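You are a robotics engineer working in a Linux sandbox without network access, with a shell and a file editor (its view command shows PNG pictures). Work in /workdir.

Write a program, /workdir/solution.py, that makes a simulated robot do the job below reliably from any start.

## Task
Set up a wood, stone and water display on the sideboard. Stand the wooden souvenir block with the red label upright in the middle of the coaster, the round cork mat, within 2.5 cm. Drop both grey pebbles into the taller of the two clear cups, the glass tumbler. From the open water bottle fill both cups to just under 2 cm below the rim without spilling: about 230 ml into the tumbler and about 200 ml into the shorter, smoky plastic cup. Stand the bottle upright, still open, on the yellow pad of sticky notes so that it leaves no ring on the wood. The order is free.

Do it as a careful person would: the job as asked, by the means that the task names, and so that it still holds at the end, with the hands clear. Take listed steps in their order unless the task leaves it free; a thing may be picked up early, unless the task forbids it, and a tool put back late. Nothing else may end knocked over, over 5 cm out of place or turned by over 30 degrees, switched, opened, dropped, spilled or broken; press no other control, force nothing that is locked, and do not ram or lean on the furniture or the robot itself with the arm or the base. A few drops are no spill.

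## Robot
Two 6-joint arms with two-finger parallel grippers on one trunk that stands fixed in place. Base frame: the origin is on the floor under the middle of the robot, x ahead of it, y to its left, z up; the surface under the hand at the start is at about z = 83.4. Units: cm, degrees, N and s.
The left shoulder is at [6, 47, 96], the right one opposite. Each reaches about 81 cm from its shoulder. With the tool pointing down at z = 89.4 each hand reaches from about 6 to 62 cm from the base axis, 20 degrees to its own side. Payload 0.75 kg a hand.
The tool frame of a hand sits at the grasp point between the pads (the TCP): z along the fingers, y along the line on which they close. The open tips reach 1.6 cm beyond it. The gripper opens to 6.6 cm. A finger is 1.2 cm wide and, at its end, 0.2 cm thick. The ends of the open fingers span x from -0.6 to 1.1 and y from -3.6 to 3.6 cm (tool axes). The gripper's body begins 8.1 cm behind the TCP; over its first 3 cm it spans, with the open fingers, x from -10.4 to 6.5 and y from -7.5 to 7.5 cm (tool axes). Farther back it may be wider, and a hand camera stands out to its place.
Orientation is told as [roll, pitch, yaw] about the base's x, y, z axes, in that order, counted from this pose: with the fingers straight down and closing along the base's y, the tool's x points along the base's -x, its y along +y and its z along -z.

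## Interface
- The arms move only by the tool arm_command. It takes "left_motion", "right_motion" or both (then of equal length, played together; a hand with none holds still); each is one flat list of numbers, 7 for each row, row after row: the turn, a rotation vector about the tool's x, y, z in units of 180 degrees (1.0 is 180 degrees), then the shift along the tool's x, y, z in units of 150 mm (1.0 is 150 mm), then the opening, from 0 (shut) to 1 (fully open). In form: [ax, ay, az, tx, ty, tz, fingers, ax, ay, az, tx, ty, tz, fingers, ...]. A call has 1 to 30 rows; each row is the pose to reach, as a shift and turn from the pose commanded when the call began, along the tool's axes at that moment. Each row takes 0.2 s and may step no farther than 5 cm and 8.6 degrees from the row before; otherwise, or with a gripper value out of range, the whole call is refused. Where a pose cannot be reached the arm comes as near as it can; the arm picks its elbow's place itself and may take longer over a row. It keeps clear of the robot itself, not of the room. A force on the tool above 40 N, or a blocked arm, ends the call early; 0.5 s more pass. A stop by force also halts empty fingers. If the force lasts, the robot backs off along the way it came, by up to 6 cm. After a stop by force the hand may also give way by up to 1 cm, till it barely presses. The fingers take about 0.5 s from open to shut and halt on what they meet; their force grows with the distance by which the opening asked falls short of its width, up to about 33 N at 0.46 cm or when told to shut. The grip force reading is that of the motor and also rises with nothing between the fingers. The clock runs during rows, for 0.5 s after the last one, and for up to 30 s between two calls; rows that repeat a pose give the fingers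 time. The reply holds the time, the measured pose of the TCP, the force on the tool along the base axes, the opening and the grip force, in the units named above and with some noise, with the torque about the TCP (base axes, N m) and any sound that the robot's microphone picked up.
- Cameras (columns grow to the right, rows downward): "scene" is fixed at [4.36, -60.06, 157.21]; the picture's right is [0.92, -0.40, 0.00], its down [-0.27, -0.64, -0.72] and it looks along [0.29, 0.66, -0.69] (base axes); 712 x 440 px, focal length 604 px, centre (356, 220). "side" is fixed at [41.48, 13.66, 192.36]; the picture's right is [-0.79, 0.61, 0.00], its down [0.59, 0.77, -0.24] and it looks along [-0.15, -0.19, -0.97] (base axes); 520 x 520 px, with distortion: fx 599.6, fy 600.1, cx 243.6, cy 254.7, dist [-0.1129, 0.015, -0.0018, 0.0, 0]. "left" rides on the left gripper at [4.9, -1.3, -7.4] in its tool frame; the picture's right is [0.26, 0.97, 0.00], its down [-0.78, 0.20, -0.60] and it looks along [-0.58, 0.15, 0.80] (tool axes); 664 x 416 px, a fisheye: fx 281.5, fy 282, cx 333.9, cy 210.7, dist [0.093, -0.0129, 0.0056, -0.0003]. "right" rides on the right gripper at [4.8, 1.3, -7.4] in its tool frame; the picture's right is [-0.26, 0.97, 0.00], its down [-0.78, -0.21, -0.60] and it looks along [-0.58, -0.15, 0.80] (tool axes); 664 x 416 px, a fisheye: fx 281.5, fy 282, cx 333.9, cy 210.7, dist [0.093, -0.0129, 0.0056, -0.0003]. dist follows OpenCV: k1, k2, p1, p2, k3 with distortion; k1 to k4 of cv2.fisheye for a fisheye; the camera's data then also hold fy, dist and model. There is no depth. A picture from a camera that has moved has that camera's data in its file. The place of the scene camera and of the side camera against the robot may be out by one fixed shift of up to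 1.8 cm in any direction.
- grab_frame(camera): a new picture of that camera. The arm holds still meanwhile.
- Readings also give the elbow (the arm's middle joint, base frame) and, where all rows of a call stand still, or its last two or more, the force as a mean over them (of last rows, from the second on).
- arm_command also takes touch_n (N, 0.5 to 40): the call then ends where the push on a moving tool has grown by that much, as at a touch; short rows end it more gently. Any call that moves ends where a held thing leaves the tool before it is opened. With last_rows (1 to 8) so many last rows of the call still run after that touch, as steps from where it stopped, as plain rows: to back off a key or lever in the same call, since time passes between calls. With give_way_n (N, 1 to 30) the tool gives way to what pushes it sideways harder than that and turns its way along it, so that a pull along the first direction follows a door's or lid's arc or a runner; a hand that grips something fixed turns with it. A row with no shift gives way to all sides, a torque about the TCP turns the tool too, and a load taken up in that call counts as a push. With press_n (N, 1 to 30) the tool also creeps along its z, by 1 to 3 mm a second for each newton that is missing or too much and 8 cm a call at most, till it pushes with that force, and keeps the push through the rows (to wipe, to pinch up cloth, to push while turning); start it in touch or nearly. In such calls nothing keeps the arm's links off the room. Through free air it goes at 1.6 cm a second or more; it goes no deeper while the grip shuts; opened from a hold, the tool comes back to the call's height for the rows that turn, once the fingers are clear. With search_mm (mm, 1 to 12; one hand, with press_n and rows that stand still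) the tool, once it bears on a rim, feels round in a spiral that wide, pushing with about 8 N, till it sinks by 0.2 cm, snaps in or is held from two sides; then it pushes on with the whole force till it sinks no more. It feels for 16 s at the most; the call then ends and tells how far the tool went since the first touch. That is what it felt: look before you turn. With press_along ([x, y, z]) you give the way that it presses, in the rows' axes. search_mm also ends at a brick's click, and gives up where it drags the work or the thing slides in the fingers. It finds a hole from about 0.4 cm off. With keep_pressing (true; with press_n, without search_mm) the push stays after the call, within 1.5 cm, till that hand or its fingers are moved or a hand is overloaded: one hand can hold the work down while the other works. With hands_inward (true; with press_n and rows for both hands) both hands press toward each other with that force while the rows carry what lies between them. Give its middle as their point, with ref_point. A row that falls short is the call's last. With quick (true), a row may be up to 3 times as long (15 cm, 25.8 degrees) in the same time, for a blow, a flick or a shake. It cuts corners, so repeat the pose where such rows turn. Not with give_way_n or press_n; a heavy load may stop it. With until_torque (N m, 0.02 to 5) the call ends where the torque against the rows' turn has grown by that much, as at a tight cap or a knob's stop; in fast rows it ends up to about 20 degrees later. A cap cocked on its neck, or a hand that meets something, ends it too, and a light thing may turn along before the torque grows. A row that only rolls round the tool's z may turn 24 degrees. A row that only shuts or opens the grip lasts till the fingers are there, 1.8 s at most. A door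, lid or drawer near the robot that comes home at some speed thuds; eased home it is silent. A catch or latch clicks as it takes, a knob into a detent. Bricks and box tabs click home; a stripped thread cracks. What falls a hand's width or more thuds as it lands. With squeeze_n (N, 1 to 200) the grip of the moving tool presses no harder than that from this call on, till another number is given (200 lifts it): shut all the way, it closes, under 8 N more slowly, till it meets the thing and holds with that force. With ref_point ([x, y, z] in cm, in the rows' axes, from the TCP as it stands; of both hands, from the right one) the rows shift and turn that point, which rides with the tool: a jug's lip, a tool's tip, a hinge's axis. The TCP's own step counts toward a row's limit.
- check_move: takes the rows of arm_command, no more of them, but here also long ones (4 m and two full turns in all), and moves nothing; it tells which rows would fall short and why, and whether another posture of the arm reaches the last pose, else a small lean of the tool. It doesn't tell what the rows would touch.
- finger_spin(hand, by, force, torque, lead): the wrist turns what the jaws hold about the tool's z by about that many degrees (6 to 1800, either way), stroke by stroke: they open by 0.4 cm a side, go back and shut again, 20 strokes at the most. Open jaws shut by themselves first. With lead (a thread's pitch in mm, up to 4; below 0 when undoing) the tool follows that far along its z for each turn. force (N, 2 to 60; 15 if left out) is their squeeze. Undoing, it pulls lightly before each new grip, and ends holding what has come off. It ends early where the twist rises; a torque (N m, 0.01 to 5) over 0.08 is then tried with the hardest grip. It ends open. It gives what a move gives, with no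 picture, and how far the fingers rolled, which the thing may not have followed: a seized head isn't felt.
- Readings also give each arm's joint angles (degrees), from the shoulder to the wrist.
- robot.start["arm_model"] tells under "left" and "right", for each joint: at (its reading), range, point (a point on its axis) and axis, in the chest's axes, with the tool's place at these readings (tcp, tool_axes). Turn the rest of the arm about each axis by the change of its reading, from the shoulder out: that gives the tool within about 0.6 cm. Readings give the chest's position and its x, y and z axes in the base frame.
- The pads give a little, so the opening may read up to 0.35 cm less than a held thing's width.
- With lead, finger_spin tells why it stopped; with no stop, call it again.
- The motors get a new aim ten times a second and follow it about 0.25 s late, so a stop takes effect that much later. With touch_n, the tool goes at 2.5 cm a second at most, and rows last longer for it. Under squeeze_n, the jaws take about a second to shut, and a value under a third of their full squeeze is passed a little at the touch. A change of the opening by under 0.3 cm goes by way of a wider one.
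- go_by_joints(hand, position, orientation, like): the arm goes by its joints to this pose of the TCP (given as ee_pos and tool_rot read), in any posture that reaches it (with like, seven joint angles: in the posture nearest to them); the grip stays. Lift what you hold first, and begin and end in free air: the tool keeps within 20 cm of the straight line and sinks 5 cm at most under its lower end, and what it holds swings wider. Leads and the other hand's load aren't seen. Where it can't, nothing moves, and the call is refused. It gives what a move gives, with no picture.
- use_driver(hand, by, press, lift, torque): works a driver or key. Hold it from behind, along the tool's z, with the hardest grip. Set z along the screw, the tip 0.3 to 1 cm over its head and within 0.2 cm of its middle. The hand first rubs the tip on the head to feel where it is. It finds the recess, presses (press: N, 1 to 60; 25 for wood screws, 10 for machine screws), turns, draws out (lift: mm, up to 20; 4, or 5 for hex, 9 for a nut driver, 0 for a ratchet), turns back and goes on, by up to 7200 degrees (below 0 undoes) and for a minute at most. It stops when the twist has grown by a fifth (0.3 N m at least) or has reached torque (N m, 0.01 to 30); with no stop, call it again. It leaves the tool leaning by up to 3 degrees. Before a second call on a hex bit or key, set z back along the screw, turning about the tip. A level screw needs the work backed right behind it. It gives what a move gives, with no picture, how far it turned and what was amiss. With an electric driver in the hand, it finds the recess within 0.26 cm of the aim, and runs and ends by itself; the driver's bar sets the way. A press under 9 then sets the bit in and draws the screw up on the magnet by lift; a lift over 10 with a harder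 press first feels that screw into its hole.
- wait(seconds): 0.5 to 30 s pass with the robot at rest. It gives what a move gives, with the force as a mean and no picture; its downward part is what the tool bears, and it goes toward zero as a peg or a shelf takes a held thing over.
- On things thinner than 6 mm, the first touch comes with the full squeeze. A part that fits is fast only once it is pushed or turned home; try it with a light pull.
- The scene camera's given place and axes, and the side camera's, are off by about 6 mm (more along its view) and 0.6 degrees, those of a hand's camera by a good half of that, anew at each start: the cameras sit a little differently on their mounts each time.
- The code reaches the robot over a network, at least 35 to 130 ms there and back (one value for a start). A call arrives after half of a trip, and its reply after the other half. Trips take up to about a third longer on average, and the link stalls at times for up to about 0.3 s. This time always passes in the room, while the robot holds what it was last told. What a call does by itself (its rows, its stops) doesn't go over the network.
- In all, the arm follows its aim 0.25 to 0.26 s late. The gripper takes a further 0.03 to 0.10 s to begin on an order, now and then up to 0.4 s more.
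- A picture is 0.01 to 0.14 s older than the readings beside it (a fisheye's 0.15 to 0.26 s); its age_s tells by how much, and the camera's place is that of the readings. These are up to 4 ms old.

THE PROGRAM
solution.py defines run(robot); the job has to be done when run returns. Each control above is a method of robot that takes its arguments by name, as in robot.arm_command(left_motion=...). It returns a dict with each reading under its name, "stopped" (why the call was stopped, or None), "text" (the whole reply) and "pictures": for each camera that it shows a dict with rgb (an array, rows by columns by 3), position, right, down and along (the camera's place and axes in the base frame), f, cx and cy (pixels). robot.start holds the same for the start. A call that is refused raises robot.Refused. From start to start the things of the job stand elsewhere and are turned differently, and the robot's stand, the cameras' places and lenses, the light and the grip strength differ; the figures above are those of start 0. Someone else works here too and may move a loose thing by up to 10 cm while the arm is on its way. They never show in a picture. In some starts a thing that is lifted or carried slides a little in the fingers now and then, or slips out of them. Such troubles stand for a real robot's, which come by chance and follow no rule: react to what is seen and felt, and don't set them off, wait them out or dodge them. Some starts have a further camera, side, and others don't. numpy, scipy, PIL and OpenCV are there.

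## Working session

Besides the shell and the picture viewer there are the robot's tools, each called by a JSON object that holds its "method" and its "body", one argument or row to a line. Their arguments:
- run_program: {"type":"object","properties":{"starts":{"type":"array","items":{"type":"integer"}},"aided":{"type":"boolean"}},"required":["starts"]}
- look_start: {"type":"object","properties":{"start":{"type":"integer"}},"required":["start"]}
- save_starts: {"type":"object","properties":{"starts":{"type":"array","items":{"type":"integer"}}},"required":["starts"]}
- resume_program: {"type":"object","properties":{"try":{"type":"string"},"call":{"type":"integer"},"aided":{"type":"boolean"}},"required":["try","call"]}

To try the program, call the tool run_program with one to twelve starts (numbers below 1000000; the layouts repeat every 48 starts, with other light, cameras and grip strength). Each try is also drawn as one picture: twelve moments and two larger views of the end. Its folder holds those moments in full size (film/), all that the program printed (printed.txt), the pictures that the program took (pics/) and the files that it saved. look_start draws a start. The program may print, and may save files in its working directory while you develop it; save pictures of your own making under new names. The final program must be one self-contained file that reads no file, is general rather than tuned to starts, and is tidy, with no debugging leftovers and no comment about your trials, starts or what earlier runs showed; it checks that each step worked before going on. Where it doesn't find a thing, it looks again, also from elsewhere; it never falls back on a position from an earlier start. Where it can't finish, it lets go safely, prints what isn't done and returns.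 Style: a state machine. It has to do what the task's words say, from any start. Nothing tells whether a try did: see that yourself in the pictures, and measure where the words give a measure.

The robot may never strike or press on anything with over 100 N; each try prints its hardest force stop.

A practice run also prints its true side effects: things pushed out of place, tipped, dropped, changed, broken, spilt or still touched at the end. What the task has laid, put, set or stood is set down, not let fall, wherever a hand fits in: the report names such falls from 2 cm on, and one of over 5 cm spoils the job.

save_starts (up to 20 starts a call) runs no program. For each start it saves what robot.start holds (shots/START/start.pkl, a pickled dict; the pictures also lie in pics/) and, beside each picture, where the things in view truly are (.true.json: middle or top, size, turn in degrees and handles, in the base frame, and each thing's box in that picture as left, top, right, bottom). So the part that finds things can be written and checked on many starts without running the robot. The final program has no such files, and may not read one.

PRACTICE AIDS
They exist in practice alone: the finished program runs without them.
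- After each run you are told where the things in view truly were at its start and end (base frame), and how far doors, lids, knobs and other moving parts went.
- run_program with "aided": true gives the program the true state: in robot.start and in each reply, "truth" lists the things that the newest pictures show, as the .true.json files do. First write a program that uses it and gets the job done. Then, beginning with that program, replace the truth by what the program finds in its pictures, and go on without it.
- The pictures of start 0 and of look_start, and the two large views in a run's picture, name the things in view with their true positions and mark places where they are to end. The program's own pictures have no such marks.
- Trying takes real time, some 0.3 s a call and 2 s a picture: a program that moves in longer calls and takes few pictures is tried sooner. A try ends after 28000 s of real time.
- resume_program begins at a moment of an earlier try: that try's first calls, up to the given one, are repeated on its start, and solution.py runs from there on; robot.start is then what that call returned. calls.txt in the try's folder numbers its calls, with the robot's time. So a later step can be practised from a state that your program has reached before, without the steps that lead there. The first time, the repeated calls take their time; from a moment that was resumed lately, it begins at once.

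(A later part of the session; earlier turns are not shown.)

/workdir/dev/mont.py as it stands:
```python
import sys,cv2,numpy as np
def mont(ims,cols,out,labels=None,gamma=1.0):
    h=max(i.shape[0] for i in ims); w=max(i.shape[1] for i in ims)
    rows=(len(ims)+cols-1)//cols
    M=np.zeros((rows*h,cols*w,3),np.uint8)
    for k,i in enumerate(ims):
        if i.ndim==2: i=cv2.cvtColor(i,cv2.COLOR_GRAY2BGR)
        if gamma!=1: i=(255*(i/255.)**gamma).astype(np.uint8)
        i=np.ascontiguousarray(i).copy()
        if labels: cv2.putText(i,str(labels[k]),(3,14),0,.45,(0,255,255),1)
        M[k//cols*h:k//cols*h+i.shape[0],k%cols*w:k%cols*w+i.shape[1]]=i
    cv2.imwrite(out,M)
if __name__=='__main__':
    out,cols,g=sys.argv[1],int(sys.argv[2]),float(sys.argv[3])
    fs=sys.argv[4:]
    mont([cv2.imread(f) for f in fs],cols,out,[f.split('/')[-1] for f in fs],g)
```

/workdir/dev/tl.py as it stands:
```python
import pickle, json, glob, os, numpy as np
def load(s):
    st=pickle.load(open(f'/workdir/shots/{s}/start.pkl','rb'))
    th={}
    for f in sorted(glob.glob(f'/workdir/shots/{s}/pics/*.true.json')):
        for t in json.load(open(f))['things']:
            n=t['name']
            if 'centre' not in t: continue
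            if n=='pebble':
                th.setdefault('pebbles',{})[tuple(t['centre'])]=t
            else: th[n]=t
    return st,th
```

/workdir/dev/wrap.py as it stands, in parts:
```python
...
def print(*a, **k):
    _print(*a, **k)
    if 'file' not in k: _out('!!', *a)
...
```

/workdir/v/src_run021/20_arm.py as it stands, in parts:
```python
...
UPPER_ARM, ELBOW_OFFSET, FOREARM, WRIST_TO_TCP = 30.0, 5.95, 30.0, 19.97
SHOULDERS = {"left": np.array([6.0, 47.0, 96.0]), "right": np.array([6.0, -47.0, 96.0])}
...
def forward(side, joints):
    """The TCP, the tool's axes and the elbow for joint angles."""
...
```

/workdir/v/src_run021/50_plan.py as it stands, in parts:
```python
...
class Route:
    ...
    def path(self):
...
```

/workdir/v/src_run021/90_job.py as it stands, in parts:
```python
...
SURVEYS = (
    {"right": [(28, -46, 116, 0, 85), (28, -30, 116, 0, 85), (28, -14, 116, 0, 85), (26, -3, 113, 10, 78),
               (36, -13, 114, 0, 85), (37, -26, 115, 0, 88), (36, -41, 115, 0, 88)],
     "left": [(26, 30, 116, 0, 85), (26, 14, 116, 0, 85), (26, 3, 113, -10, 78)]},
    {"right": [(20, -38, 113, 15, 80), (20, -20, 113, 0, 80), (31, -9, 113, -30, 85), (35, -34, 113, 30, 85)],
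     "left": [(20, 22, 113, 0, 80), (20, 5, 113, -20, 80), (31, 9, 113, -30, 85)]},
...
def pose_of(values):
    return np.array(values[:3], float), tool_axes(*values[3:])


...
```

```bash
cd /workdir && cat dev/t56.py; cat dev/t60.py; rm -f v/a.png; W=1 python dev/t56.py 2 1 '021_start152:22,25,28:pebble_2' 2>&1 | tail
```

```text
# full pictures with overlay: t56.py COLS K run:views:name
exec(open('/workdir/dev/lib.py').read())
ims=[];lab=[]; K=int(sys.argv[2])
for a in sys.argv[3:]:
    d,vs,n=a.split(':'); R=Run(d); n=n.replace('_',' ')
    for i in map(int,vs.split(',')):
        v=R.view(i); im=overlay(v,k=K)
        for e in R.events:
            if e.get('view')==i and e['kind']=='spot' and e['result']: overlay(v,e['name'],e['result'],im,(0,0,255),K)
            if e.get('view')==i and e['kind']=='held':
                overlay(v,e['name'],e['frame'],im,(0,0,255),K); overlay(v,e['name'],(v.tcp+v.tool@e['grip'][0],v.tool@e['grip'][1]),im,(0,255,0),K)
        ims.append(im if os.environ.get("W") else im[:,K*170:K*500]); lab.append('%s v%d'%(R.name[-3:],i))
if os.path.exists('v/a.png'): os.remove('v/a.png')
mont(ims,int(sys.argv[1]),'v/a.png',lab)
# replay spots, compact: t60.py RUNS kinds [shift]  (shift: pretend the thing was known to be elsewhere)
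import os
os.environ['OMP_NUM_THREADS']=os.environ['OPENBLAS_NUM_THREADS']='1'
exec(open('/workdir/dev/lib.py').read())
import multiprocessing; cv2.setNumThreads(1)
L=[]; _l=Shape.likeness
def lk(*a,**k):
    r=_l(*a,**k)
    if len(r)==1: L.append(r[0])
    return r
Shape.likeness=lk
def one(d):
    R=Run(d.split('/')[1]); out=[]; rng=np.random.default_rng(R.start)
    for e in R.events:
        if e['kind']=='spot' and kind_of(e['name']) in sys.argv[2].split(','):
            v=R.view(e['view']); S=Scene(); S.places={k:p.copy() for k,p in v.rec['places'].items()}; n=e['name']; L.clear()
            if v.rec['state'] in('check_stand','check_pebble') or n not in S.places: continue
            t=true_frame(v,n)
            if t is None or flat_distance(t[0],S.places[n])>2.5 or (n=='block' and abs(S.places[n][2])>2): continue
            for side,(load,grip,q) in v.rec['loads'].items():
                if load in LOAD_BALLS and load!=n: tcp,tool,_=forward(side,q); v=v.hiding(load,tcp+tool@grip[0],tool@grip[1])
            if len(sys.argv)>3: S.places[n][:2]+=heading_vector(rng.uniform(0,360))[:2]*rng.uniform(4,10)
            r=S.spot(n,v); s=np.sort(L)[::-1]
            out.append((kind_of(n),R.name[:3]+'/'+R.name[-3:]+'v%d'%v.number,s[0],(s>s[0]-.04).sum(),flat_distance(r[0],t[0]) if r else -1,flat_distance(r[0],S.places[n]) if r else -1))
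    return out
if __name__=='__main__':
    with multiprocessing.Pool(2) as P: A=[x for o in P.map(one,[d for d in sorted(glob.glob('runs/'+sys.argv[1])) if os.path.exists(d+'/log.pkl') and os.path.exists(d+'/pics')],1) for x in o]
    for k in sys.argv[2].split(','):
        a=[x for x in A if x[0]==k]
        if len(sys.argv)>3: print(k,len(a),'accepted:',' '.join('%s %.2f'%(x[1],x[2]) for x in a if 0<=x[5]<2.2),'| false scores',np.sort([x[2] for x in a if not 0<=x[4]<1.8])[::-1][:8])
        else: print(k,len(a),'median %.2f'%np.median([x[2] for x in a]),'single hits',sum(x[3]==1 for x in a),'lowest:',' '.join('%s %.2f'%(x[1],x[2]) for x in sorted(a,key=lambda x:x[2])[:5]),'| bad:',' '.join('%s %.2f e%.1f'%(x[1],x[2],x[4]) for x in a if not 0<=x[4]<1.8))
```

```bash
cd /workdir && cat dev/lib.py dev/wrap.py
```

```text
import sys,glob,pickle,json,os,time
sys.path.insert(0,'/workdir/dev')
exec(''.join(open(f).read() for f in sorted(glob.glob('/workdir/src/*.py'))))
from mont import mont
from tl import load
np.set_printoptions(precision=2,suppress=True,linewidth=170)
def reading_axes(a): return Rotation.from_euler('xyz',a,degrees=True).as_matrix()@TOOL_DOWN
def given_mount(st,h):
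    C=Camera(st['pictures'][h]); Rt=reading_axes(st[h+'_tool_rot'])
    return C.posed(Rt.T@(C.place-st[h+'_ee_pos']),Rt.T@C.axes)
def load_survey(d):
    rec=pickle.load(open(d+'/rec.pkl','rb')); st=rec[0]
    for h in('left','right'):
        j=json.load(open(f'{d}/pics/000_{h}.json')); j['rgb']=cv2.imread(f'{d}/pics/000_{h}.png')[:,:,::-1]; st['pictures'][h]=j
    return st,rec
def truth_of(s):
    _,th=load(s%48); return th
def draw(im,uv,col=(0,0,255),k=1):
    for u,v in np.reshape(uv,(-1,2)):
        if 0<=(u+.5)*k<im.shape[1]-1 and 0<=(v+.5)*k<im.shape[0]-1: im[int((v+.5)*k),int((u+.5)*k)]=col
def survey_views(d,skip=('rshut','r7','r8','l3','l4')):
    st,rec=load_survey(d); V=[]
    for h in('right','left'):
        m=given_mount(st,h); Ps=[(r['pictures'][h],r['extra']['tag']) for r in rec[1:] if h in r['pictures'] and r['extra']['tag'] not in skip]
        c=calibrate_mount(m,[p['rgb'] for p,_ in Ps[:2]]); mask=finger_mask(c,6.6,4)
        for p,tag in Ps+[(st['pictures'][h],h[0]+'s')]:
            C=Camera(p); Rt=C.axes@m.axes.T; tcp=C.place-Rt@m.place
            v=View(h,inverse(h,tcp,Rt,1)[0],c,np.ascontiguousarray(p['rgb']),mask); v.tag=tag; V.append(v)
    return V
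def ortho(V,P,stat=np.nanmedian):
    import warnings; warnings.simplefilter('ignore'); S=[]
    for v in V:
        uv=v.camera.pixels(P); im=sample(v.rgb[:,:,::-1].astype(np.float32),uv); im[~v.shows(uv)|(np.linalg.norm(P-v.camera.place,axis=-1)>60)]=np.nan; S.append(im)
    return np.nan_to_num(stat(S,0)).astype(np.uint8)
def cached_views(s):
    V=[]
    for side,j,md,rgb,mask,p,a,tag in pickle.load(open(f'/workdir/v/views{s}.pkl','rb')):
        m=Camera.__new__(Camera); m.__dict__.update(md); v=View(side,j,m,rgb,mask); v.camera=v.camera.posed(p,a); v.tag=tag
        v.tool=a@m.axes.T; v.tcp=p-v.tool@m.place; V.append(v)
    return V
LAY=pickle.load(open('/workdir/v/layouts.pkl','rb'))
def ticks(im,k,r0,c0,step=1):
    im=np.ascontiguousarray(im)
    for i in np.arange(r0%(k*step),im.shape[0],k*step):
        for j in np.arange(c0%(k*step),im.shape[1],k*step):
            cv2.circle(im,(int(j),int(i)),1+(i==r0 or j==c0),(0,255,0),-1) if (i==r0 or j==c0 or ((i-r0)%(5*k)==0 and (j-c0)%(5*k)==0)) else im.__setitem__((int(i),int(j)),(0,255,0))
    return im
def true_places(s):
    l=LAY[s%48]; P={n:np.r_[l[n],0] for n in('coaster','tumbler','cup','bottle','pad','lid','chest') if np.isfinite(l[n]).all()}
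    P['block']=np.r_[l['block']+[0,.9],0]; P['pad'][2]=np.radians(l['padyaw']); P['trophy']=np.r_[l['chest']+[-.7,-15.7],0]; P['wall']=np.array([l['chest'][0]+8.3,0,0])
    for i,p in enumerate(l['pebbles']): P[f'pebble {i+1}']=np.r_[p[0],0]
    return P
def wo(P,*n): return {k:v for k,v in P.items() if k not in n}
TRUE_NAMES = {'block': 'wooden souvenir block', 'bottle': 'water bottle', 'cup': 'clear pen cup', 'pad': 'sticky notes', 'trophy': 'brass trophy', 'chest': 'keepsake chest'}
class Run:
    def __init__(s,d):
        s.d=d=glob.glob('/workdir/runs/'+d)[0]; s.log=pickle.load(open(d+'/log.pkl','rb')); s.recs=s.log['views']; s.start=int(d.split('start')[1]); s.name=d.split('/')[-1]
        s.files=[f for f in sorted(glob.glob(d+'/pics/*.png')) if not os.path.basename(f).startswith('000')]; s.events=s.log['events']
    def view(s,i):
        r=s.recs[i]; f=s.files[r['pic']] if r['pic']>=0 else s.d+'/pics/000_%s.png'%r['side']
        m=Camera.__new__(Camera); m.__dict__.update(r['mount'])
        v=View(r['side'],r['joints'],m,np.ascontiguousarray(cv2.imread(f)[:,:,::-1]),finger_mask(m,r['width'],4)); v.locate(r['offsets']); v.rec=r; v.number=i
        if 'place' in r: v.camera=v.camera.posed(r['place'],r['axes']); v.tool=r['axes']@m.axes.T; v.tcp=r['place']-v.tool@m.place
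        return v
    def survey(s): return [s.view(i) for i,r in enumerate(s.recs) if 'place' in r]
def true_frame(v,name,near=None):
    c=[t for t in v.rec['truth'] or [] if t['name']==TRUE_NAMES.get(name,kind_of(name)) and 'centre' in t]
    if not c: return None
    near=v.rec['places'].get(name,c[0]['centre']) if near is None else near
    t=min(c,key=lambda t:flat_distance(t['centre'],near)); p=np.array(t['centre'][:2]+[t['foot_top_z'][0]],float); a=about(2,np.radians(t['yaw']+90*(name=='block')))
    if name=='block': p+=a@[0,.9,0]
    return p,a
def overlay(v,name=None,frame=None,im=None,col=(0,255,0),k=1):
    if im is None:
        im=(255*(v.rgb[:,:,::-1]/255.)**.75).astype(np.uint8); im=cv2.resize(im,None,fx=k,fy=k,interpolation=cv2.INTER_CUBIC)
    if name and frame:
        cam=v.within(*frame).camera; P,T,seen=SHAPES[kind_of(name)].contours(np.zeros((1,3)),cam.place); uv=cam.pixels(P[0][seen[0]])
        for p in uv[v.shows(uv)]: cv2.circle(im,tuple(int((c+.5)*k) for c in p),1,col,-1)
    return im


# ======== DEV WRAPPER (not part of the final program)
import pickle, time, traceback
np.set_printoptions(precision=2, suppress=True, linewidth=200)
LOG = dict(views=[], events=[], moves=[])
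DEV = dict(state=None, truth=None, job=None, calls=0, last={})
TRUE_NAMES = {'block': 'wooden souvenir block', 'bottle': 'water bottle', 'cup': 'clear pen cup', 'pad': 'sticky notes', 'trophy': 'brass trophy', 'chest': 'keepsake chest'}
def _out(*a):
    with open('dev.txt', 'a') as f: print('%3d %5.1f' % (DEV['calls'], max(h.time for h in DEV['job'].hands) if DEV['job'] else 0), *a, file=f)
def _true(name, near):
    c = [t for t in DEV['truth'] or [] if t['name'] == TRUE_NAMES.get(name, kind_of(name)) and 'centre' in t]
    if not c: return None
    t = min(c, key=lambda t: flat_distance(t['centre'], near)); p = np.array(t['centre'][:2] + [t['foot_top_z'][0]], float)
    if name == 'block': p += about(2, np.radians(t['yaw'] + 90)) @ [0, .9, 0]
    return p, t
class _Robot:
    def __init__(s, r): s.r = r; s.start = r.start; s.Refused = r.Refused; DEV['truth'] = r.start.get('truth')
    def __getattr__(s, n):
        def call(**k):
            rep = getattr(s.r, n)(**k); DEV['calls'] += 1
            if n == 'grab_frame':
                DEV['truth'] = rep.get('truth'); DEV['pic'] = DEV.get('pic', -1) + 1
                for t in DEV['truth'] or []:
                    if 'size' in t and 'centre' in t:
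                        key = t['name'] + str(round(max(t['size'][:2]), 0) if t['name'] == 'pebble' else ''); old = DEV['last'].get(key)
                        held = any(h.load and TRUE_NAMES.get(h.load, kind_of(h.load)) == t['name'] for h in DEV['job'].hands)
                        if old and not held and np.linalg.norm(np.subtract(old, t['centre'])) > .25: _out('   TRUTH MOVED', key, old, '->', t['centre'], 'tilt', t['tilt'])
                        DEV['last'][key] = t['centre']
            else:
                extra = [l for l in rep['text'].split('\n') if l.strip() and not l.startswith(('left_', 'right_', 'chest', 't:', 'right joints', 'left joints'))]
                if extra or rep['stopped']: _out('   TEXT', rep['stopped'], extra)
            return rep
        return call
def _wrap(cls, name, after=None, before=None):
    f = getattr(cls, name)
    def g(*a, **k):
        if before: before(*a, **k)
        r = f(*a, **k)
        if after: after(r, *a, **k)
        return r
    g.__name__ = name; setattr(cls, name, g)
def _state(n):
    def b(job): DEV['state'] = n; DEV['job'] = job; _out('==', n, job.task)
    _wrap(Job, n, before=b)
for _n in 'survey recover pick_block place_block pick_pebble drop_pebble check_pebble pick_bottle aim_bottle pour check_level place_bottle check_stand put_back finish'.split():
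    if hasattr(Job, _n): _state(_n)
def _view(v, hand, pic):
    job = DEV['job']; v.number = len(LOG['views']); DEV['views'] = DEV.get('views', []) + [v] if DEV['state'] == 'survey' else DEV.get('views', [])
    LOG['views'].append(dict(side=v.side, joints=v.joints, mount=dict(v.mount.__dict__), width=hand.width, offsets=hand.offsets.copy(), pic=DEV.get('pic', -1), state=DEV['state'], task=job.task,
        truth=DEV['truth'], places={k: p.copy() for k, p in job.scene.places.items()}, t=max(h.time for h in job.hands), call=DEV['calls'], loads={h.side: (h.load, h.grip, h.joints) for h in job.hands}))
_wrap(Hand, 'view_of', _view)
def _survey(r, S, views):
    DEV.pop('found')
    for v in views: LOG['views'][v.number].update(place=v.camera.place, axes=v.camera.axes)
    o = ''
    for n, p in S.places.items():
        t = [e for w in LOG['views'] for e in w['truth'] or []]; keep = DEV['truth']; DEV['truth'] = t; t = _true(n, p); DEV['truth'] = keep
        o += ' %s %.2f%s' % (n, SHAPES[kind_of(n)].likeness(views, p[None], .16)[0], (p[:2] - t[0][:2]).round(1) if t else '@%s' % p[:2].round(1))
    _out('  ', o[:170]); _out('  ', o[170:]); _out('   offsets', [np.degrees(h.offsets).round(1) for h in DEV['job'].hands])
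_wrap(Scene, 'survey', _survey)
_wrap(Scene, 'candidates', lambda r, *a, **k: DEV.update(found=(DEV.get('found', '') if DEV['state'] != 'survey' else '') + ''.join(' %.2f%s' % (s, p.round(1)) for s, p in r[:3]) + ';'))
def _spot(r, S, name, view, pose=None):
    t = _true(name, S.places[name]); LOG['events'].append(dict(kind='spot', name=name, view=view.number, result=r))
    _out('   spot', name, 'v%d' % view.number, view.side, 'range %.0f' % np.linalg.norm(view.camera.place - on_table(S.places[name])), 'scores', np.array(DEV['scores'][-5:]),
         *(('err', r[0] - t[0]) if r and t else ('at', r[0], 'by', r[0] - S.frame(name)[0]) if r else ('NONE',)), *(('yaw %.0f tilt %.1f' % (heading_of(r[1][:, 0]), tilt_of(r[1])),) if r else ()))
_wrap(Shape, 'likeness', lambda r, *a, **k: DEV.update(scores=DEV.get('scores', [])[-4:] + [r[0]]) if len(r) == 1 else None)
def _refind(r, S, name, views, reach, *a, **k):
    t = _true(name, S.places[name]); _out('   refind', name, [v.number for v in views], DEV.pop('found'), '->', *r, 'truth', t and t[0])
_wrap(Scene, 'refind', _refind)
_wrap(Scene, 'spot', _spot)
def _cmd(hand, *a, **k): pass
_command = Hand.command
def command(hand, aims, **k):
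    try: return _command(hand, aims, **k)
    finally: LOG['moves'].append(dict(side=hand.side, call=DEV['calls'], t=hand.time, state=DEV['state'], aim=hand.aim.copy(), readings=hand.readings.copy(), target=hand.target.copy(), offsets=hand.offsets.copy(), width=hand.width, force=hand.force, rows=len(aims)))
Hand.command = command
def _err(hand): return 'err %s %.1fdeg F %s w %.2f' % (hand.pose[0] - hand.goal[0], np.degrees(np.linalg.norm(turn_of(hand.pose[1] @ hand.goal[1].T))), hand.force.round(0), hand.width)
for _n in ('touch_down', 'grasp', 'release'):
    _wrap(Hand, _n, lambda r, hand, *a, _n=_n, **k: _out('  ', _n, hand.side, _err(hand), *(('above %s' % (hand.pose[0] - a[0]),) if _n == 'touch_down' else ())))
def _held(r, hand, view):
    g, s = DEV['grip'], hand.grip; o, ax = hand.held_pose(); t = _true(hand.load, o); mid = o + ax @ ([0, 0, 10.65] if hand.load == 'bottle' else [0, -.9, 6.25])
    LOG['events'].append(dict(kind='held', name=hand.load, view=view.number, grip=g, seen=s, frame=(o, ax)))
    _out('   held v%d' % view.number, np.array(DEV['scores'][-5:]), 'change', g[1].T @ (s[0] - g[0]), np.degrees(turn_of(g[1].T @ s[1])).round(1), 'tilt %.1f' % tilt_of(ax), 'w %.2f' % hand.width, *(('true tilt', t[1]['tilt'], 'centre err', mid - t[1]['centre']) if t else ()))
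_wrap(Hand, 'check_grip', _held, lambda hand, view: DEV.update(grip=hand.grip))
_wrap(Scene, 'pebbles_inside', lambda r, S, view: _out('   inside v%d' % view.number, r))
def _gauge(r, G, name, view, origin, axes): LOG['events'].append(dict(kind='gauge', name=name, view=view.number, origin=origin, axes=axes))
_wrap(Gauge, '__init__', _gauge)
def _weigh(r, W, name, levels, scores, calm):
    h = DEV['job'].right; t = _true('bottle', h.pose[0])
    _out('   level v%d' % (len(LOG['views']) - 1), 'tilt %.1f' % tilt_of(h.held_pose()[1]), t[1]['tilt'] if t else '', 'peak %.2f (%.2f)' % (levels[np.argmax(scores)], scores.max()), 'est %.2f+-%.2f' % (level_of(name, np.median(W.poured[name])), level_of(name, W.poured[name]).std()), 'bias %.1f ease %.0f content %.0f' % (W.bias.mean(), W.ease.mean(), W.content.mean()), 'prior %.2f' % DEV['prior'], 'calm' if calm else '')
    LOG['events'].append(dict(kind='weigh', name=name, view=len(LOG['views']) - 1))
_wrap(Water, 'weigh', _weigh, lambda W, name, *a, **k: DEV.update(prior=level_of(name, np.median(W.poured[name]))))
_wrap(Water, 'run', lambda r, W, name, *a: LOG['events'].append(dict(kind='run', name=name, args=a, t=DEV['job'].right.time)))
_or = Choice.or_trouble
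def or_trouble(c, what): _out('   choice', what, 'cost %.1f' % c.cost, np.round(c.values, 2), 'q', np.degrees(c.joints[0]).round(0)); return _or(c, what)
Choice.or_trouble = or_trouble
_print = print
def print(*a, **k):
    _print(*a, **k)
    if 'file' not in k: _out('!!', *a)
def run(robot):
    t0 = time.time()
    try: Job(_Robot(robot)).run()
    except Exception: print(traceback.format_exc())
    finally:
        pickle.dump(LOG, open('log.pkl', 'wb')); _out('real %.0f s, cpu %.0f s, pictures %d' % (time.time() - t0, time.process_time(), len(LOG['views'])))
```

View /workdir/v/a.png

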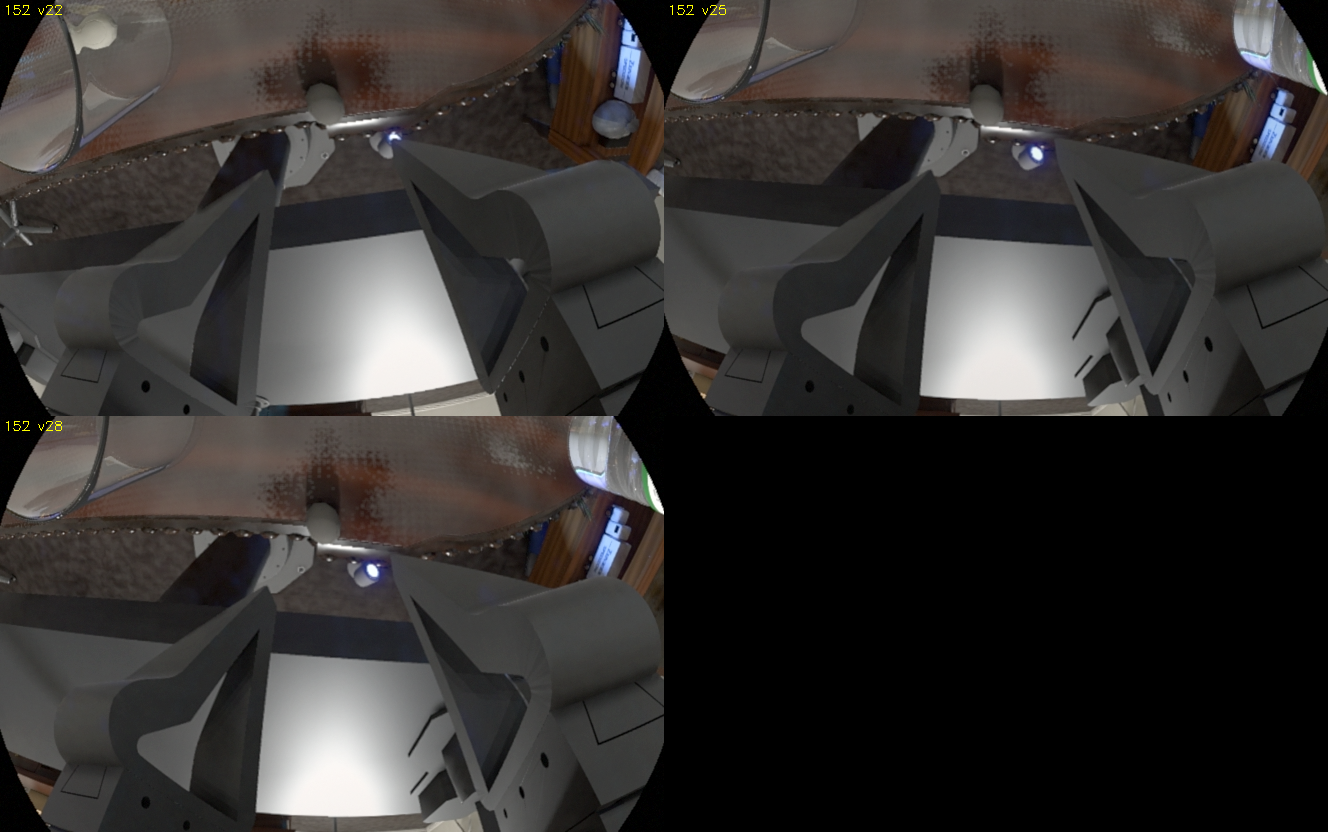

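```bash
cd /workdir && grep -n "pebble 2" runs/021_start152/dev.txt | cut -c1-220 | head -20; cat dev/crop.py
```

```text
3: 33  30.1    4 0.2] pad 0.84[0.3 0.1] lid 0.72[0.5 0.3] pebble 1 0.66[ 0.4 -0.1] pebble 2 0.51[ 0.1 -0. ] lamp 0.51@[ 53.  -57.9]
39:112 150.7 == pick_pebble pebble 2
41:116 158.7    spot pebble 2 v22 right range 17 scores [0.25 0.28 0.16 0.24 0.39] NONE
42:116 158.7 !! Trouble: the pebble 2 is not where it was.
43:116 158.7 == recover pebble 2
44:118 162.8    choice look at the pebble 2 cost 0.2 [150.  70.  30.] q [  20.    9.   88.   15.   96. -130.]
45:121 166.1    choice look at the pebble 2 cost 0.6 [67.5 70.  30. ] q [ 26. -36. 131.  14.  71. -44.]
46:124 171.1    spot pebble 2 v23 right range 31 scores [0.42 0.44 0.43 0.4  0.48] err [ 0.79  0.16 -0.06] yaw 29 tilt 0.1
47:124 171.1    spot pebble 2 v24 right range 31 scores [0.59 0.48 0.46 0.21 0.4 ] err [ 0.64 -0.3   0.02] yaw 29 tilt 0.1
48:124 171.1    refind pebble 2 [23, 24]  0.50[ 29.5 -23.4   0.5]; -> [ 29.45 -23.45   0.52] True truth [ 28.9 -23.4  83.4]
49:124 171.1 == pick_pebble pebble 2
51:128 178.9    spot pebble 2 v25 right range 18 scores [0.38 0.22 0.26 0.22 0.25] NONE
52:128 178.9 !! Trouble: the pebble 2 is not where it was.
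53:128 178.9 == recover pebble 2
54:130 182.9    choice look at the pebble 2 cost 0.2 [150.  70.  30.] q [  20.   10.   87.   15.   97. -130.]
55:133 186.6    choice look at the pebble 2 cost 0.6 [67.5 70.  30. ] q [ 26. -35. 130.  14.  70. -45.]
56:136 191.5    spot pebble 2 v26 right range 31 scores [0.37 0.39 0.39 0.42 0.32] err [ 0.91  0.16 -0.01] yaw 29 tilt 0.1
57:136 191.5    spot pebble 2 v27 right range 30 scores [0.62 0.62 0.19 0.39 0.46] err [ 0.68 -0.26  0.03] yaw 29 tilt 0.1
58:136 191.5    refind pebble 2 [26, 27]  0.50[ 29.6 -23.4   0.5]; -> [ 29.6  -23.45   0.52] True truth [ 28.9 -23.4  83.4]
59:136 191.5 == pick_pebble pebble 2
# crop.py COLS HALF K run:views:name ... ; crops round the true place, green = truth, red = result (no overlay with name ending in -)
exec(open('/workdir/dev/lib.py').read())
ims=[];lab=[]; H=int(sys.argv[2]); K=int(sys.argv[3])
for a in sys.argv[4:]:
    d,vs,n=a.split(':'); R=Run(d); bare=n.endswith('-'); n=n.rstrip('-').replace('_',' ')
    for i in map(int,vs.split(',')):
        v=R.view(i); f=true_frame(v,n) or (on_table(v.rec['places'][n]),np.eye(3)); im=overlay(v,None if bare else n,f,k=K)
        for e in R.events:
            if not bare and e.get('view')==i and e['kind']=='spot' and e['result']: overlay(v,e['name'],e['result'],im,(0,0,255),K)
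            if not bare and e.get('view')==i and e['kind']=='held': overlay(v,e['name'],e['frame'],im,(0,0,255),K)
        c=v.camera.pixels(f[0]+SHAPES[kind_of(n)].middle); ims.append(cv2.getRectSubPix(im,(2*H*K,2*H*K),tuple(map(float,(c+.5)*K)))[::-1,::-1].copy()); lab.append('%s v%d'%(R.name[-3:],i))
if os.path.exists('v/a.png'): os.remove('v/a.png')
mont(ims,int(sys.argv[1]),'v/a.png',lab)
```

```bash
cd /workdir && cat dev/t40.py; python dev/t40.py 021_start156 84 95; grep -n -B12 -A14 "slipped" runs/021_start156/dev.txt | cut -c1-230 | head -50
```

```text
import sys; sys.path.insert(0,'dev')
from lib import *
d=sys.argv[1]; a,b=int(sys.argv[2]),int(sys.argv[3])
log=pickle.load(open(f'runs/{d}/log.pkl','rb'))
for m in log['moves']:
    if a<=m['call']<=b:
        s=m['side']; p=forward(s,m['readings']+m['offsets'])[0]; g=forward(s,m['target'])[0]; am=forward(s,m['aim']+m['offsets'])[0]
        print(m['call'],'%.1f'%m['t'],s[0],m['state'],'pose',p.round(2),'goal',g.round(2),'aim',am.round(2),'F',m['force'].round(0),'w %.2f'%m['width'],'dq',np.degrees(m['readings']-m['aim']).round(1),m['rows'])
84 120.9 r pick_pebble pose [ 31.1  -32.21  85.84] goal [ 31.04 -32.12  85.82] aim [ 30.81 -32.29  85.43] F [1. 1. 8.] w 4.60 dq [ 0.3 -0.6 -0.2 -1.  -0.   0.7] 1
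85 121.7 r pick_pebble pose [ 31.11 -32.21  85.35] goal [ 31.04 -32.12  85.42] aim [ 30.79 -32.27  85.02] F [3. 0. 6.] w 4.60 dq [ 0.3 -0.4 -0.3 -1.3 -0.1  0.9] 1
86 122.7 r pick_pebble pose [ 31.15 -32.21  85.21] goal [ 31.04 -32.12  85.02] aim [ 30.77 -32.25  84.64] F [-5. -4. 12.] w 4.58 dq [ 0.1 -0.8 -0.5 -1.   0.5  0.6] 1
87 123.4 r pick_pebble pose [ 31.18 -32.19  85.22] goal [ 31.04 -32.12  84.77] aim [ 30.74 -32.23  84.34] F [-6. -5. 27.] w 4.56 dq [ 0.  -1.3 -0.7 -1.   1.1  0.6] 1
88 124.2 r pick_pebble pose [ 31.2  -32.18  85.27] goal [ 31.04 -32.12  85.32] aim [ 30.74 -32.22  84.89] F [ 2. -2.  8.] w 4.57 dq [ 0.  -0.4 -0.3 -1.1 -0.2  0.7] 1
89 125.0 r pick_pebble pose [ 31.14 -32.22  85.26] goal [ 31.04 -32.12  85.62] aim [ 30.74 -32.21  85.18] F [ 3.  0. -3.] w 4.57 dq [ 0.   0.1 -0.1 -1.1 -0.7  1.2] 1
90 126.1 r pick_pebble pose [ 31.01 -32.22  85.24] goal [ 31.04 -32.12  85.62] aim [ 30.74 -32.21  85.18] F [ 0.  1. -0.] w 1.93 dq [-0.1  0.1 -0.1 -0.5 -0.4  0.2] 2
91 127.1 r pick_pebble pose [ 31.01 -32.22  85.24] goal [ 31.04 -32.12  85.62] aim [ 30.74 -32.21  85.18] F [0. 2. 0.] w 1.93 dq [-0.1  0.1 -0.1 -0.5 -0.4  0.2] 2
92 128.7 r pick_pebble pose [ 30.7  -32.41  88.  ] goal [ 31.04 -32.12  89.12] aim [ 30.77 -32.16  88.67] F [  1.   1. -10.] w 1.93 dq [-0.1  1.2  0.1 -0.6 -0.1  0.3] 5
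93 131.8 r drop_pebble pose [ 34.78 -25.88  96.48] goal [ 34.78 -25.88  96.48] aim [ 34.78 -25.88  96.48] F [12.  8.  0.] w 0.00 dq [0. 0. 0. 0. 0. 0.] 14
94 133.3 r recover pose [ 34.69 -25.91  96.46] goal [ 34.78 -25.88  96.48] aim [ 34.78 -25.88  96.48] F [-3. -1. -1.] w 2.90 dq [ 0.  -0.2  0.3  0.1 -0.2  0. ] 2
95 135.2 r recover pose [ 34.55 -26.03 103.87] goal [ 34.78 -25.88 104.48] aim [ 34.78 -25.88 104.48] F [ 2.  0. -8.] w 2.90 dq [ 0.  -0.2  1.4  0.1 -0.9  0. ] 6
```

```bash
cd /workdir && python dev/t40.py 021_start157 50 62; grep -n -B8 -A6 "stopped" runs/021_start157/dev.txt | cut -c1-260 | head -40
```

```text
50 80.0 r place_block pose [32.37 14.35 98.68] goal [32.42 14.3  98.48] aim [32.15 14.32 98.98] F [ -5. -12.  -2.] w 0.94 dq [ 0.1  1.8 -3.1 -0.9  1.9  0.1] 1
51 83.5 l place_block pose [21.4  21.67 96.28] goal [21.07 21.53 95.85] aim [21.07 21.53 95.85] F [ 0. -1.  7.] w 6.61 dq [-0.4 -0.3 -0.5 -0.1  0.9 -0.4] 12
52 84.3 l place_block pose [21.4  21.63 96.27] goal [21.07 21.53 95.85] aim [21.07 21.53 95.85] F [ 0. -0.  7.] w 6.61 dq [-0.3 -0.2 -0.5 -0.3  0.9 -0.3] 1
54 86.2 r place_block pose [32.35 14.25 97.03] goal [32.42 14.3  97.78] aim [32.15 14.3  98.28] F [ 6. 13.  4.] w 0.94 dq [ 0.1  2.5 -3.1 -1.   2.3  0.3] 1
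55 87.2 r place_block pose [32.24 14.36 96.18] goal [32.42 14.3  97.78] aim [32.2  14.31 98.88] F [ 3.  9. -2.] w 0.94 dq [ 0.2  3.4 -2.3 -0.8  1.8  0.2] 2
56 88.4 r place_block pose [32.26 14.41 96.49] goal [32.42 14.3  97.78] aim [ 32.33  14.21 100.16] F [ -1.  -1. -11.] w 0.94 dq [ 0.3  4.3 -2.4 -0.7  1.7  0.2] 3
57 89.5 r place_block pose [32.17 14.37 96.42] goal [32.17 14.37 96.42] aim [32.17 14.37 96.42] F [ -6. -13.  -5.] w 0.94 dq [0. 0. 0. 0. 0. 0.] 1
58 93.4 r place_block pose [32.41 14.11 98.98] goal [32.44 14.29 98.48] aim [32.44 14.29 98.48] F [ -8. -17.  -4.] w 0.94 dq [ 0.1 -1.6  2.2 -0.5 -1.1  0. ] 14
59 94.2 r place_block pose [32.42 14.31 98.69] goal [32.44 14.29 98.48] aim [32.45 14.42 98.07] F [-14. -27.  -8.] w 0.94 dq [ 0.2 -1.3  1.4 -0.7 -0.7  0.1] 1
60 95.2 l place_block pose [21.31 21.63 96.19] goal [21.07 21.53 95.85] aim [21.07 21.53 95.85] F [-0.  2. -1.] w 6.61 dq [-0.2 -0.2 -0.4 -0.2  0.8 -0.4] 1
62 97.0 r place_block pose [32.46 14.38 97.82] goal [32.44 14.29 97.78] aim [32.46 14.44 97.38] F [3. 8. 4.] w 0.94 dq [ 0.2 -0.3 -0.2 -0.7  0.2  0.3] 1
6- 33  31.4    choice grasp the block cost 9.6 21 q [ 35.  11.  90.  27.  64. -64.]
7- 36  59.2    spot block v12 right range 28 scores [0.57 0.55 0.35 0.45 0.55] err [-0.2   0.8  -0.14] yaw 1 tilt 0.3
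8- 40  63.2    spot block v13 right range 24 scores [0.58 0.31 0.41 0.4  0.58] err [-0.22  0.74  0.09] yaw 1 tilt 0.6
9- 44  68.8    grasp right err [ 0.07  0.08 -0.01] 0.4deg F [ 2. -1.  7.] w 0.94
10- 47  72.8 == place_block block
11- 50  80.0    choice look at the coaster cost 1.1 [-22.5  52.   26. ] q [ 80. -21. 140. -44.  48.  84.]
12- 53  84.3    spot coaster v14 left range 26 scores [0.74 0.49 0.74 0.74 0.61] err [-0.51  0.03  0.17] yaw -0 tilt 0.4
13- 53  84.3    held v14 [0.08 0.14 0.13 0.14 0.13] change [0. 0. 0.] [0. 0. 0.] tilt 0.2 w 0.94 true tilt 2 centre err [0.02 0.8  0.25]
14: 57  88.4    TEXT stopped in row 1 (right hand): the force on the tool passed its limit at 40 N (the readings are from after the stop); the commanded pose is now the measured one ['stops so far: 1, the hardest at 40 N', 'stopped in row 1 (right hand): the f
15: 57  89.5 !! Trouble: the right arm stopped: stopped in row 1 (right hand): the force on the tool passed its limit at 40 N (the readings are from after the stop); the commanded pose is now the measured one.
16- 57  89.5 == recover block
17- 57  89.5 == place_block block
18- 58  89.5    TEXT None ['stops so far: 1, the hardest at 40 N']
19- 59  93.4    TEXT None ['stops so far: 1, the hardest at 40 N']
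20- 59  94.2    choice look at the coaster cost 0.5 [-22.5  52.   26. ] q [ 80. -21. 140. -44.  48.  84.]
21- 60  94.2    TEXT None ['stops so far: 1, the hardest at 40 N']
```

```bash
cd /workdir && cat > dev/t70.py <<'E'
import sys; sys.path.insert(0,'dev')
from lib import *
# stretch of the arm against phantom forces
rows=[]
for d in sorted(glob.glob('runs/0[12]*_start*')):
    if not os.path.exists(d+'/log.pkl'): continue
    log=pickle.load(open(d+'/log.pkl','rb'))
    for m in log.get('moves',[]):
        if 'offsets' not in m: continue
        s=m['side']; q=m['readings']+m['offsets']; p,ax,_=forward(s,q); w=np.linalg.norm(p-WRIST_TO_TCP*ax[:,2]-SHOULDERS[s])
        rows.append((60.58-w,np.linalg.norm(m['force']),d[5:8]+'/'+d.split('start')[1],m['state'],np.degrees(q[2])))
for a,b in ((0,1),(1,1.5),(1.5,2),(2,3),(3,4),(4,6),(6,10),(10,60)):
    r=[x for x in rows if a<=x[0]<b]
    if r: print(a,b,len(r),'F med %.0f p90 %.0f max %.0f'%(np.median([x[1] for x in r]),np.quantile([x[1] for x in r],.9),max(x[1] for x in r)),sorted({x[2]+':'+x[3][:7] for x in r})[:12] if b<=3 else '')
E
python dev/t70.py; grep -n -i -A12 "slip" runs/021_start156/printed.txt | head; sed -n 20,45p runs/021_start156/dev.txt | cut -c1-220
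```

```text
0 1 13 F med 15 p90 28 max 31 ['021/157:place_b']
1 1.5 14 F med 28 p90 35 max 36 ['012/115:survey', '013/117:survey', '017/136:survey', '019/136:survey', '021/157:place_b']
1.5 2 252 F med 29 p90 32 max 38 ['010/101:survey', '010/2:survey', '011/104:survey', '011/105:survey', '011/106:survey', '011/107:survey', '012/108:survey', '012/109:survey', '012/110:survey', '012/111:survey', '012/112:survey', '012/113:survey']
2 3 286 F med 11 p90 30 max 37 ['010/101:drop_pe', '010/101:pick_pe', '010/101:place_b', '010/101:recover', '010/101:survey', '010/2:place_b', '010/2:stand_b', '010/2:survey', '011/104:survey', '011/105:place_b', '011/105:survey', '011/106:survey']
3 4 297 F med 13 p90 27 max 36 
4 6 1125 F med 20 p90 26 max 35 
6 10 1239 F med 13 p90 22 max 28 
10 60 12742 F med 10 p90 16 max 37 
 72 102.5    spot block v15 left range 34 scores [0.54 0.4  0.47 0.51 0.5 ] err [ 0.01  0.12 -0.63] yaw -14 tilt 0.7
 72 102.5    spot block v16 right range 32 scores [0.42 0.26 0.44 0.44 0.44] err [-0.07  0.95 -0.39] yaw -14 tilt 0.4
 72 102.5    refind block [15, 16]  0.53[35.2 20.4 -0.2] 0.53[35.2 20.4 -0.2]; 0.52[35.3 20.5 -0.2] 0.42[34.9 19.4 -0.2]; -> [35.16 20.39 -0.25] True truth [35.43 20.37 84.  ]
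 72 102.5    spot coaster v15 left range 34 scores [0.55 0.55 0.55 0.36 0.55] err [-0.62 -0.04 -0.07] yaw 0 tilt 0.3
 72 102.5 == pick_pebble pebble 1
 72 102.5    choice grasp the pebble cost 2.1 [22.5 80.   0. ] q [ 32. -16. 133.  -2.  53.  11.]
 77 114.0    spot pebble 1 v17 right range 18 scores [0.72 0.59 0.39 0.72 0.42] err [-0.03  0.2   0.1 ] yaw 1 tilt 0.0
 81 117.7    spot pebble 1 v18 right range 13 scores [0.63 0.45 0.37 0.48 0.35] err [-0.01  0.22 -0.09] yaw 1 tilt 0.0
 88 124.2    touch_down right err [ 0.15 -0.06 -0.05] 0.3deg F [ 2. -2.  8.] w 4.57 above [ 0.15 -0.06  0.25]
 91 127.1    grasp right err [-0.03 -0.1  -0.38] 0.3deg F [0. 2. 0.] w 1.93
 92 128.7 == drop_pebble pebble 1
 92 128.7    choice reach into the tumbler cost 0.3 [-135.   90.  180.] q [ 33.  10.  89.  -0.  81. -12.]
 93 128.7    TEXT stopped in row 11 (right hand): the held thing left the tool; the commanded pose is now the measured one ['heard: thud', 'stopped in row 11 (right hand): the held thing left the tool; the commanded pose
 93 131.8 !! Trouble: the right arm stopped: stopped in row 11 (right hand): the held thing left the tool; the commanded pose is now the measured one.
 93 131.8 == recover pebble 1
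 94 133.3    release right err [-0.09 -0.03 -0.03] 0.1deg F [-3. -1. -1.] w 2.90
 97 138.3    choice look at the pebble 1 cost 0.2 [37.5 70.  30. ] q [ 39. -35. 130.  -0.  65.   1.]
100 140.4    TRUTH MOVED pebble3.0 [30.9, -32.4, 84.1] -> [-1.4, -37.1, 0.6] tilt 0
100 140.4    choice look at the pebble 1 cost 0.7 [-52.5  70.   30. ] q [ 63.   9.  88. -18.  92. 116.]
103 145.5    spot pebble 1 v19 right range 30 scores [0.36 0.28 0.36 0.41 0.16] NONE
103 145.5    spot pebble 1 v20 right range 30 scores [0.33 0.34 0.36 0.3  0.39] NONE
103 145.5    refind pebble 1 [19, 20]  0.29[ 36.6 -35.7   2.1]; -> [ 34.48 -26.     0.19] False truth [ 43.3 -17.1  83.4]
103 145.5    choice look at the pebble 1 cost 2.3 [-7.5 70.  42. ] q [ 81. -17.  99. -20.  98.  86.]
106 149.3    refind pebble 1 [19, 20, 21] ; -> [ 34.48 -26.     0.19] False truth [ 43.3 -17.1  83.4]
106 149.3    choice look at the pebble 1 cost 2.3 [90. 70. 36.] q [ -1. -17. 107.  20.  90. -91.]
109 155.4    spot pebble 1 v19 right range 30 scores [0.   0.   0.   0.   0.05] NONE
```

```bash
cd /workdir && cat > dev/t71.py <<'E'
import sys,re; sys.path.insert(0,'dev')
from lib import *
for d in sorted(glob.glob('runs/0[12]*_start*')):
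    if not os.path.exists(d+'/dev.txt'): continue
    L=open(d+'/dev.txt').read().split('\n')
    hits=[i for i,l in enumerate(L) if 'TEXT' in l and 'left the tool' in l or 'slipped out' in l]
    if not hits: continue
    log=pickle.load(open(d+'/log.pkl','rb'))
    for i in hits:
        call=int(L[i].split()[0]); print('==',d[5:],L[i][:90],'thud' in L[i])
        gr=[l for l in L[:i] if ' grasp ' in l and 'choice' not in l][-1]; print('   ',gr[:110])
        for m in log.get('moves',[]):
            if call-1<=m['call']<=call and 'offsets' in m:
                p,ax,_=forward(m['side'],m['readings']+m['offsets']); print('    ',m['call'],'%.1f'%m['t'],m['state'],p.round(1),'z',ax[:,2].round(1),'y',ax[:,1].round(1),m['rows'],'w',m['width'])
        P=log['views'][-1]['places']; print('     edge',P['wall'][0]-33 if 'wall' in P else None,'tumbler',P['tumbler'][:2].round(1),[l[14:110] for l in L[i:i+14] if 'TRUTH MOVED' in l][:1])
E
python dev/t71.py
```

```text
== 011_start105 178 228.1    TEXT stopped in row 7 (right hand): the held thing left the tool; the command False
    176 227.1    grasp right err [ 0.06  0.07 -0.09] 0.2deg F [ 1. -1.  7.] w 1.74
     177 228.1 pick_pebble [ 34.  -39.   85.2] z [-0. -0. -1.] y [-0.8 -0.6  0. ] 2 w 1.73
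     178 230.9 pick_pebble [ 34.  -39.   91.8] z [-0. -0. -1.] y [-0.8 -0.6  0. ] 7 w 0.0
     edge 26.0 tumbler [ 35.5 -25. ] []
== 012_start112 120 161.0    TEXT stopped in row 2 (right hand): the held thing left the tool; the command False
    119 161.0    grasp right err [0.   0.08 0.08] 0.4deg F [-3. -2.  9.] w 2.10
     119 161.0 pick_pebble [ 35.3 -28.3  85. ] z [-0.5  0.4 -0.8] y [-0.6 -0.8 -0. ] 2 w 2.1
     120 162.6 pick_pebble [ 35.  -28.4  85.2] z [-0.5  0.4 -0.8] y [-0.6 -0.8  0. ] 2 w 0.37
     edge 26.5 tumbler [35.7 -5.7] []
== 012_start115 132 183.2    TEXT stopped in row 9 (right hand): the held thing left the tool; the command True
    129 180.1    grasp right err [-0.06  0.04 -0.08] 0.3deg F [0. 3. 7.] w 2.33
     131 183.2 pick_pebble [ 26.9 -28.3  91.9] z [ 0.2  0.  -1. ] y [-0.3  1.  -0. ] 7 w 2.33
     132 186.0 drop_pebble [ 33.8 -19.3  99.2] z [-0.  -0.1 -1. ] y [-0.2  1.  -0.1] 9 w 0.0
     edge 25.25 tumbler [ 34.4 -17.8] []
== 017_start132 179 242.2    TEXT stopped in row 7 (right hand): the held thing left the tool; the command False
    177 240.7    grasp right err [-0.16 -0.02  0.1 ] 0.2deg F [ 3. -0. 16.] w 2.28
     178 242.2 pick_pebble [ 32.9 -28.   87.1] z [-0.1  0.2 -1. ] y [-1.  -0.3  0. ] 5 w 2.23
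     179 244.5 drop_pebble [ 34.1 -27.   93.6] z [-0.1  0.1 -1. ] y [-0.9 -0.4  0. ] 12 w 0.02
     edge 26.0 tumbler [ 35.8 -19.2] ['RUTH MOVED pebble3.0 [34.0, -27.9, 84.1] -> [30.0, -26.2, 84.1] tilt 0']
== 017_start132 204 271.7    TEXT stopped in row 2 (right hand): the held thing left the tool; the command False
    177 240.7    grasp right err [-0.16 -0.02  0.1 ] 0.2deg F [ 3. -0. 16.] w 2.28
     203 271.7 pick_pebble [ 29.7 -26.2  85.2] z [ 0.2  0.1 -1. ] y [-0.5  0.9  0. ] 1 w 4.57
     204 274.2 pick_pebble [ 29.6 -26.2  85.2] z [ 0.2  0.1 -1. ] y [-0.5  0.9 -0. ] 2 w 0.01
     edge 26.0 tumbler [ 35.8 -19.2] ['RUTH MOVED pebble3.0 [30.0, -26.2, 84.1] -> [32.5, -23.4, 84.1] tilt 0']
== 019_start140 106 146.3    TEXT stopped in row 4 (right hand): the held thing left the tool; the command True
    100 138.0    grasp right err [0.31 0.09 0.23] 1.0deg F [-2.  3.  3.] w 2.06
     105 146.3 recover [ 33.7 -19.3 102.9] z [ 0.3 -0.2 -0.9] y [ 0.5  0.9 -0. ] 4 w 2.06
     106 148.3 recover [ 25.4 -15.8 106.6] z [ 0.3 -0.1 -0.9] y [ 0.3  1.  -0. ] 4 w 0.0
     edge 30.5 tumbler [ 37.5 -15.3] ['RUTH MOVED pebble3.0 [33.5, -19.7, 97.6] -> [16.6, -30.0, 0.6] tilt 0']
== 020_start140 135 182.7    TEXT stopped in row 2 (right hand): the held thing left the tool; the command False
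    133 181.1    grasp right err [ 0.21  0.07 -0.07] 0.3deg F [1. 4. 3.] w 1.90
     134 182.7 pick_pebble [ 34.1 -29.7  87.8] z [ 0.7  0.2 -0.7] y [-0.3  1.  -0. ] 5 w 1.81
     135 183.8 drop_pebble [ 34.2 -29.5  88.3] z [ 0.7  0.2 -0.7] y [-0.2  1.  -0. ] 15 w 0.0
     edge 30.5 tumbler [ 36.  -20.1] ['RUTH MOVED pebble3.0 [35.2, -28.9, 84.1] -> [34.8, -28.4, 84.1] tilt 0']
== 020_start143  45  78.5 !! Trouble: the block slipped out of the fingers. False
     43  75.4    grasp right err [ 0.1   0.07 -0.08] 0.4deg F [-13.  -8.   1.] w 0.92
     44 77.1 pick_block [45.9 -5.1 95.1] z [-0.   0.9 -0.5] y [ 1. -0. -0.] 5 w 0.92
     45 78.5 pick_block [45.9 -5.  97.5] z [ 0.   0.9 -0.5] y [ 1. -0. -0.] 4 w 0.0
     edge 31.0 tumbler [ 35.2 -17.1] ['RUTH MOVED wooden souvenir block [46.0, -2.3, 89.7] -> [45.9, -3.1, 89.7] tilt 0']
== 020_start146 127 176.5    TEXT stopped in row 8 (right hand): the held thing left the tool; the command False
    125 174.9    grasp right err [ 0.1  -0.04 -0.22] 0.3deg F [-2.  2.  1.] w 2.03
     126 176.5 pick_pebble [ 32.6 -26.2  88. ] z [ 0.7  0.3 -0.7] y [-0.4  0.9 -0. ] 5 w 2.03
     127 178.9 drop_pebble [ 33.1 -25.4  93.6] z [ 0.7  0.1 -0.7] y [-0.2  1.  -0. ] 25 w 0.01
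     edge 25.25 tumbler [ 30.4 -15.4] ['RUTH MOVED pebble3.0 [33.6, -25.3, 84.1] -> [49.5, -23.3, 84.0] tilt 170']
== 021_start156  93 128.7    TEXT stopped in row 11 (right hand): the held thing left the tool; the comman True
     91 127.1    grasp right err [-0.03 -0.1  -0.38] 0.3deg F [0. 2. 0.] w 1.93
     92 128.7 pick_pebble [ 30.7 -32.4  88. ] z [ 0.1  0.1 -1. ] y [-0.4  0.9 -0. ] 5 w 1.93
     93 131.8 drop_pebble [ 34.8 -25.9  96.5] z [ 0.1  0.  -1. ] y [-0.5  0.8 -0. ] 14 w 0.0
     edge 25.5 tumbler [ 40.1 -25.2] ['RUTH MOVED pebble3.0 [30.9, -32.4, 84.1] -> [-1.4, -37.1, 0.6] tilt 0']
```

```bash
cd /workdir && cat > dev/t72.py <<'E'
import sys; sys.path.insert(0,'dev')
from lib import *
import collections
F=collections.defaultdict(list)
for d in sorted(glob.glob('runs/0[12]*_start*')):
    if not os.path.exists(d+'/log.pkl') or d<'runs/013': continue
    log=pickle.load(open(d+'/log.pkl','rb'))
    for m in log.get('moves',[]):
        if m['state']=='survey' and m['call']<36: F[(m['side'],*forward(m['side'],m['target'])[0].round(0))].append(np.linalg.norm(m['force']))
for k,v in F.items():
    if len(v)>20: print(k,len(v),'med %.0f max %.0f'%(np.median(v),max(v)))
for side,poses in [(s,p) for S in SURVEYS for s,p in S.items()]:
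    print(side,[round(60.58-np.linalg.norm(pose_of(p)[0]-WRIST_TO_TCP*pose_of(p)[1][:,2]-SHOULDERS[side]),1) for p in poses])
E
python dev/t72.py
```

```text
('left', np.float64(24.0), np.float64(44.0), np.float64(117.0)) 104 med 12 max 15
('right', np.float64(28.0), np.float64(-46.0), np.float64(116.0)) 104 med 13 max 17
('right', np.float64(28.0), np.float64(-30.0), np.float64(116.0)) 104 med 14 max 17
('right', np.float64(28.0), np.float64(-14.0), np.float64(116.0)) 104 med 22 max 27
('right', np.float64(26.0), np.float64(-3.0), np.float64(113.0)) 104 med 29 max 34
('right', np.float64(36.0), np.float64(-13.0), np.float64(114.0)) 104 med 11 max 29
('right', np.float64(37.0), np.float64(-26.0), np.float64(115.0)) 104 med 22 max 26
('right', np.float64(36.0), np.float64(-41.0), np.float64(115.0)) 104 med 18 max 21
('right', np.float64(26.0), np.float64(-46.0), np.float64(117.0)) 52 med 13 max 15
('left', np.float64(26.0), np.float64(30.0), np.float64(116.0)) 104 med 14 max 16
('left', np.float64(26.0), np.float64(14.0), np.float64(116.0)) 104 med 21 max 24
('left', np.float64(26.0), np.float64(3.0), np.float64(113.0)) 104 med 29 max 34
right [np.float64(15.8), np.float64(12.7), np.float64(5.0), np.float64(1.8), np.float64(2.4), np.float64(6.9), np.float64(11.5)]
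left [np.float64(13.5), np.float64(5.7), np.float64(1.8)]
right [np.float64(21.5), np.float64(13.8), np.float64(2.1), np.float64(13.0)]
left [np.float64(15.0), np.float64(4.7), np.float64(3.2)]
```

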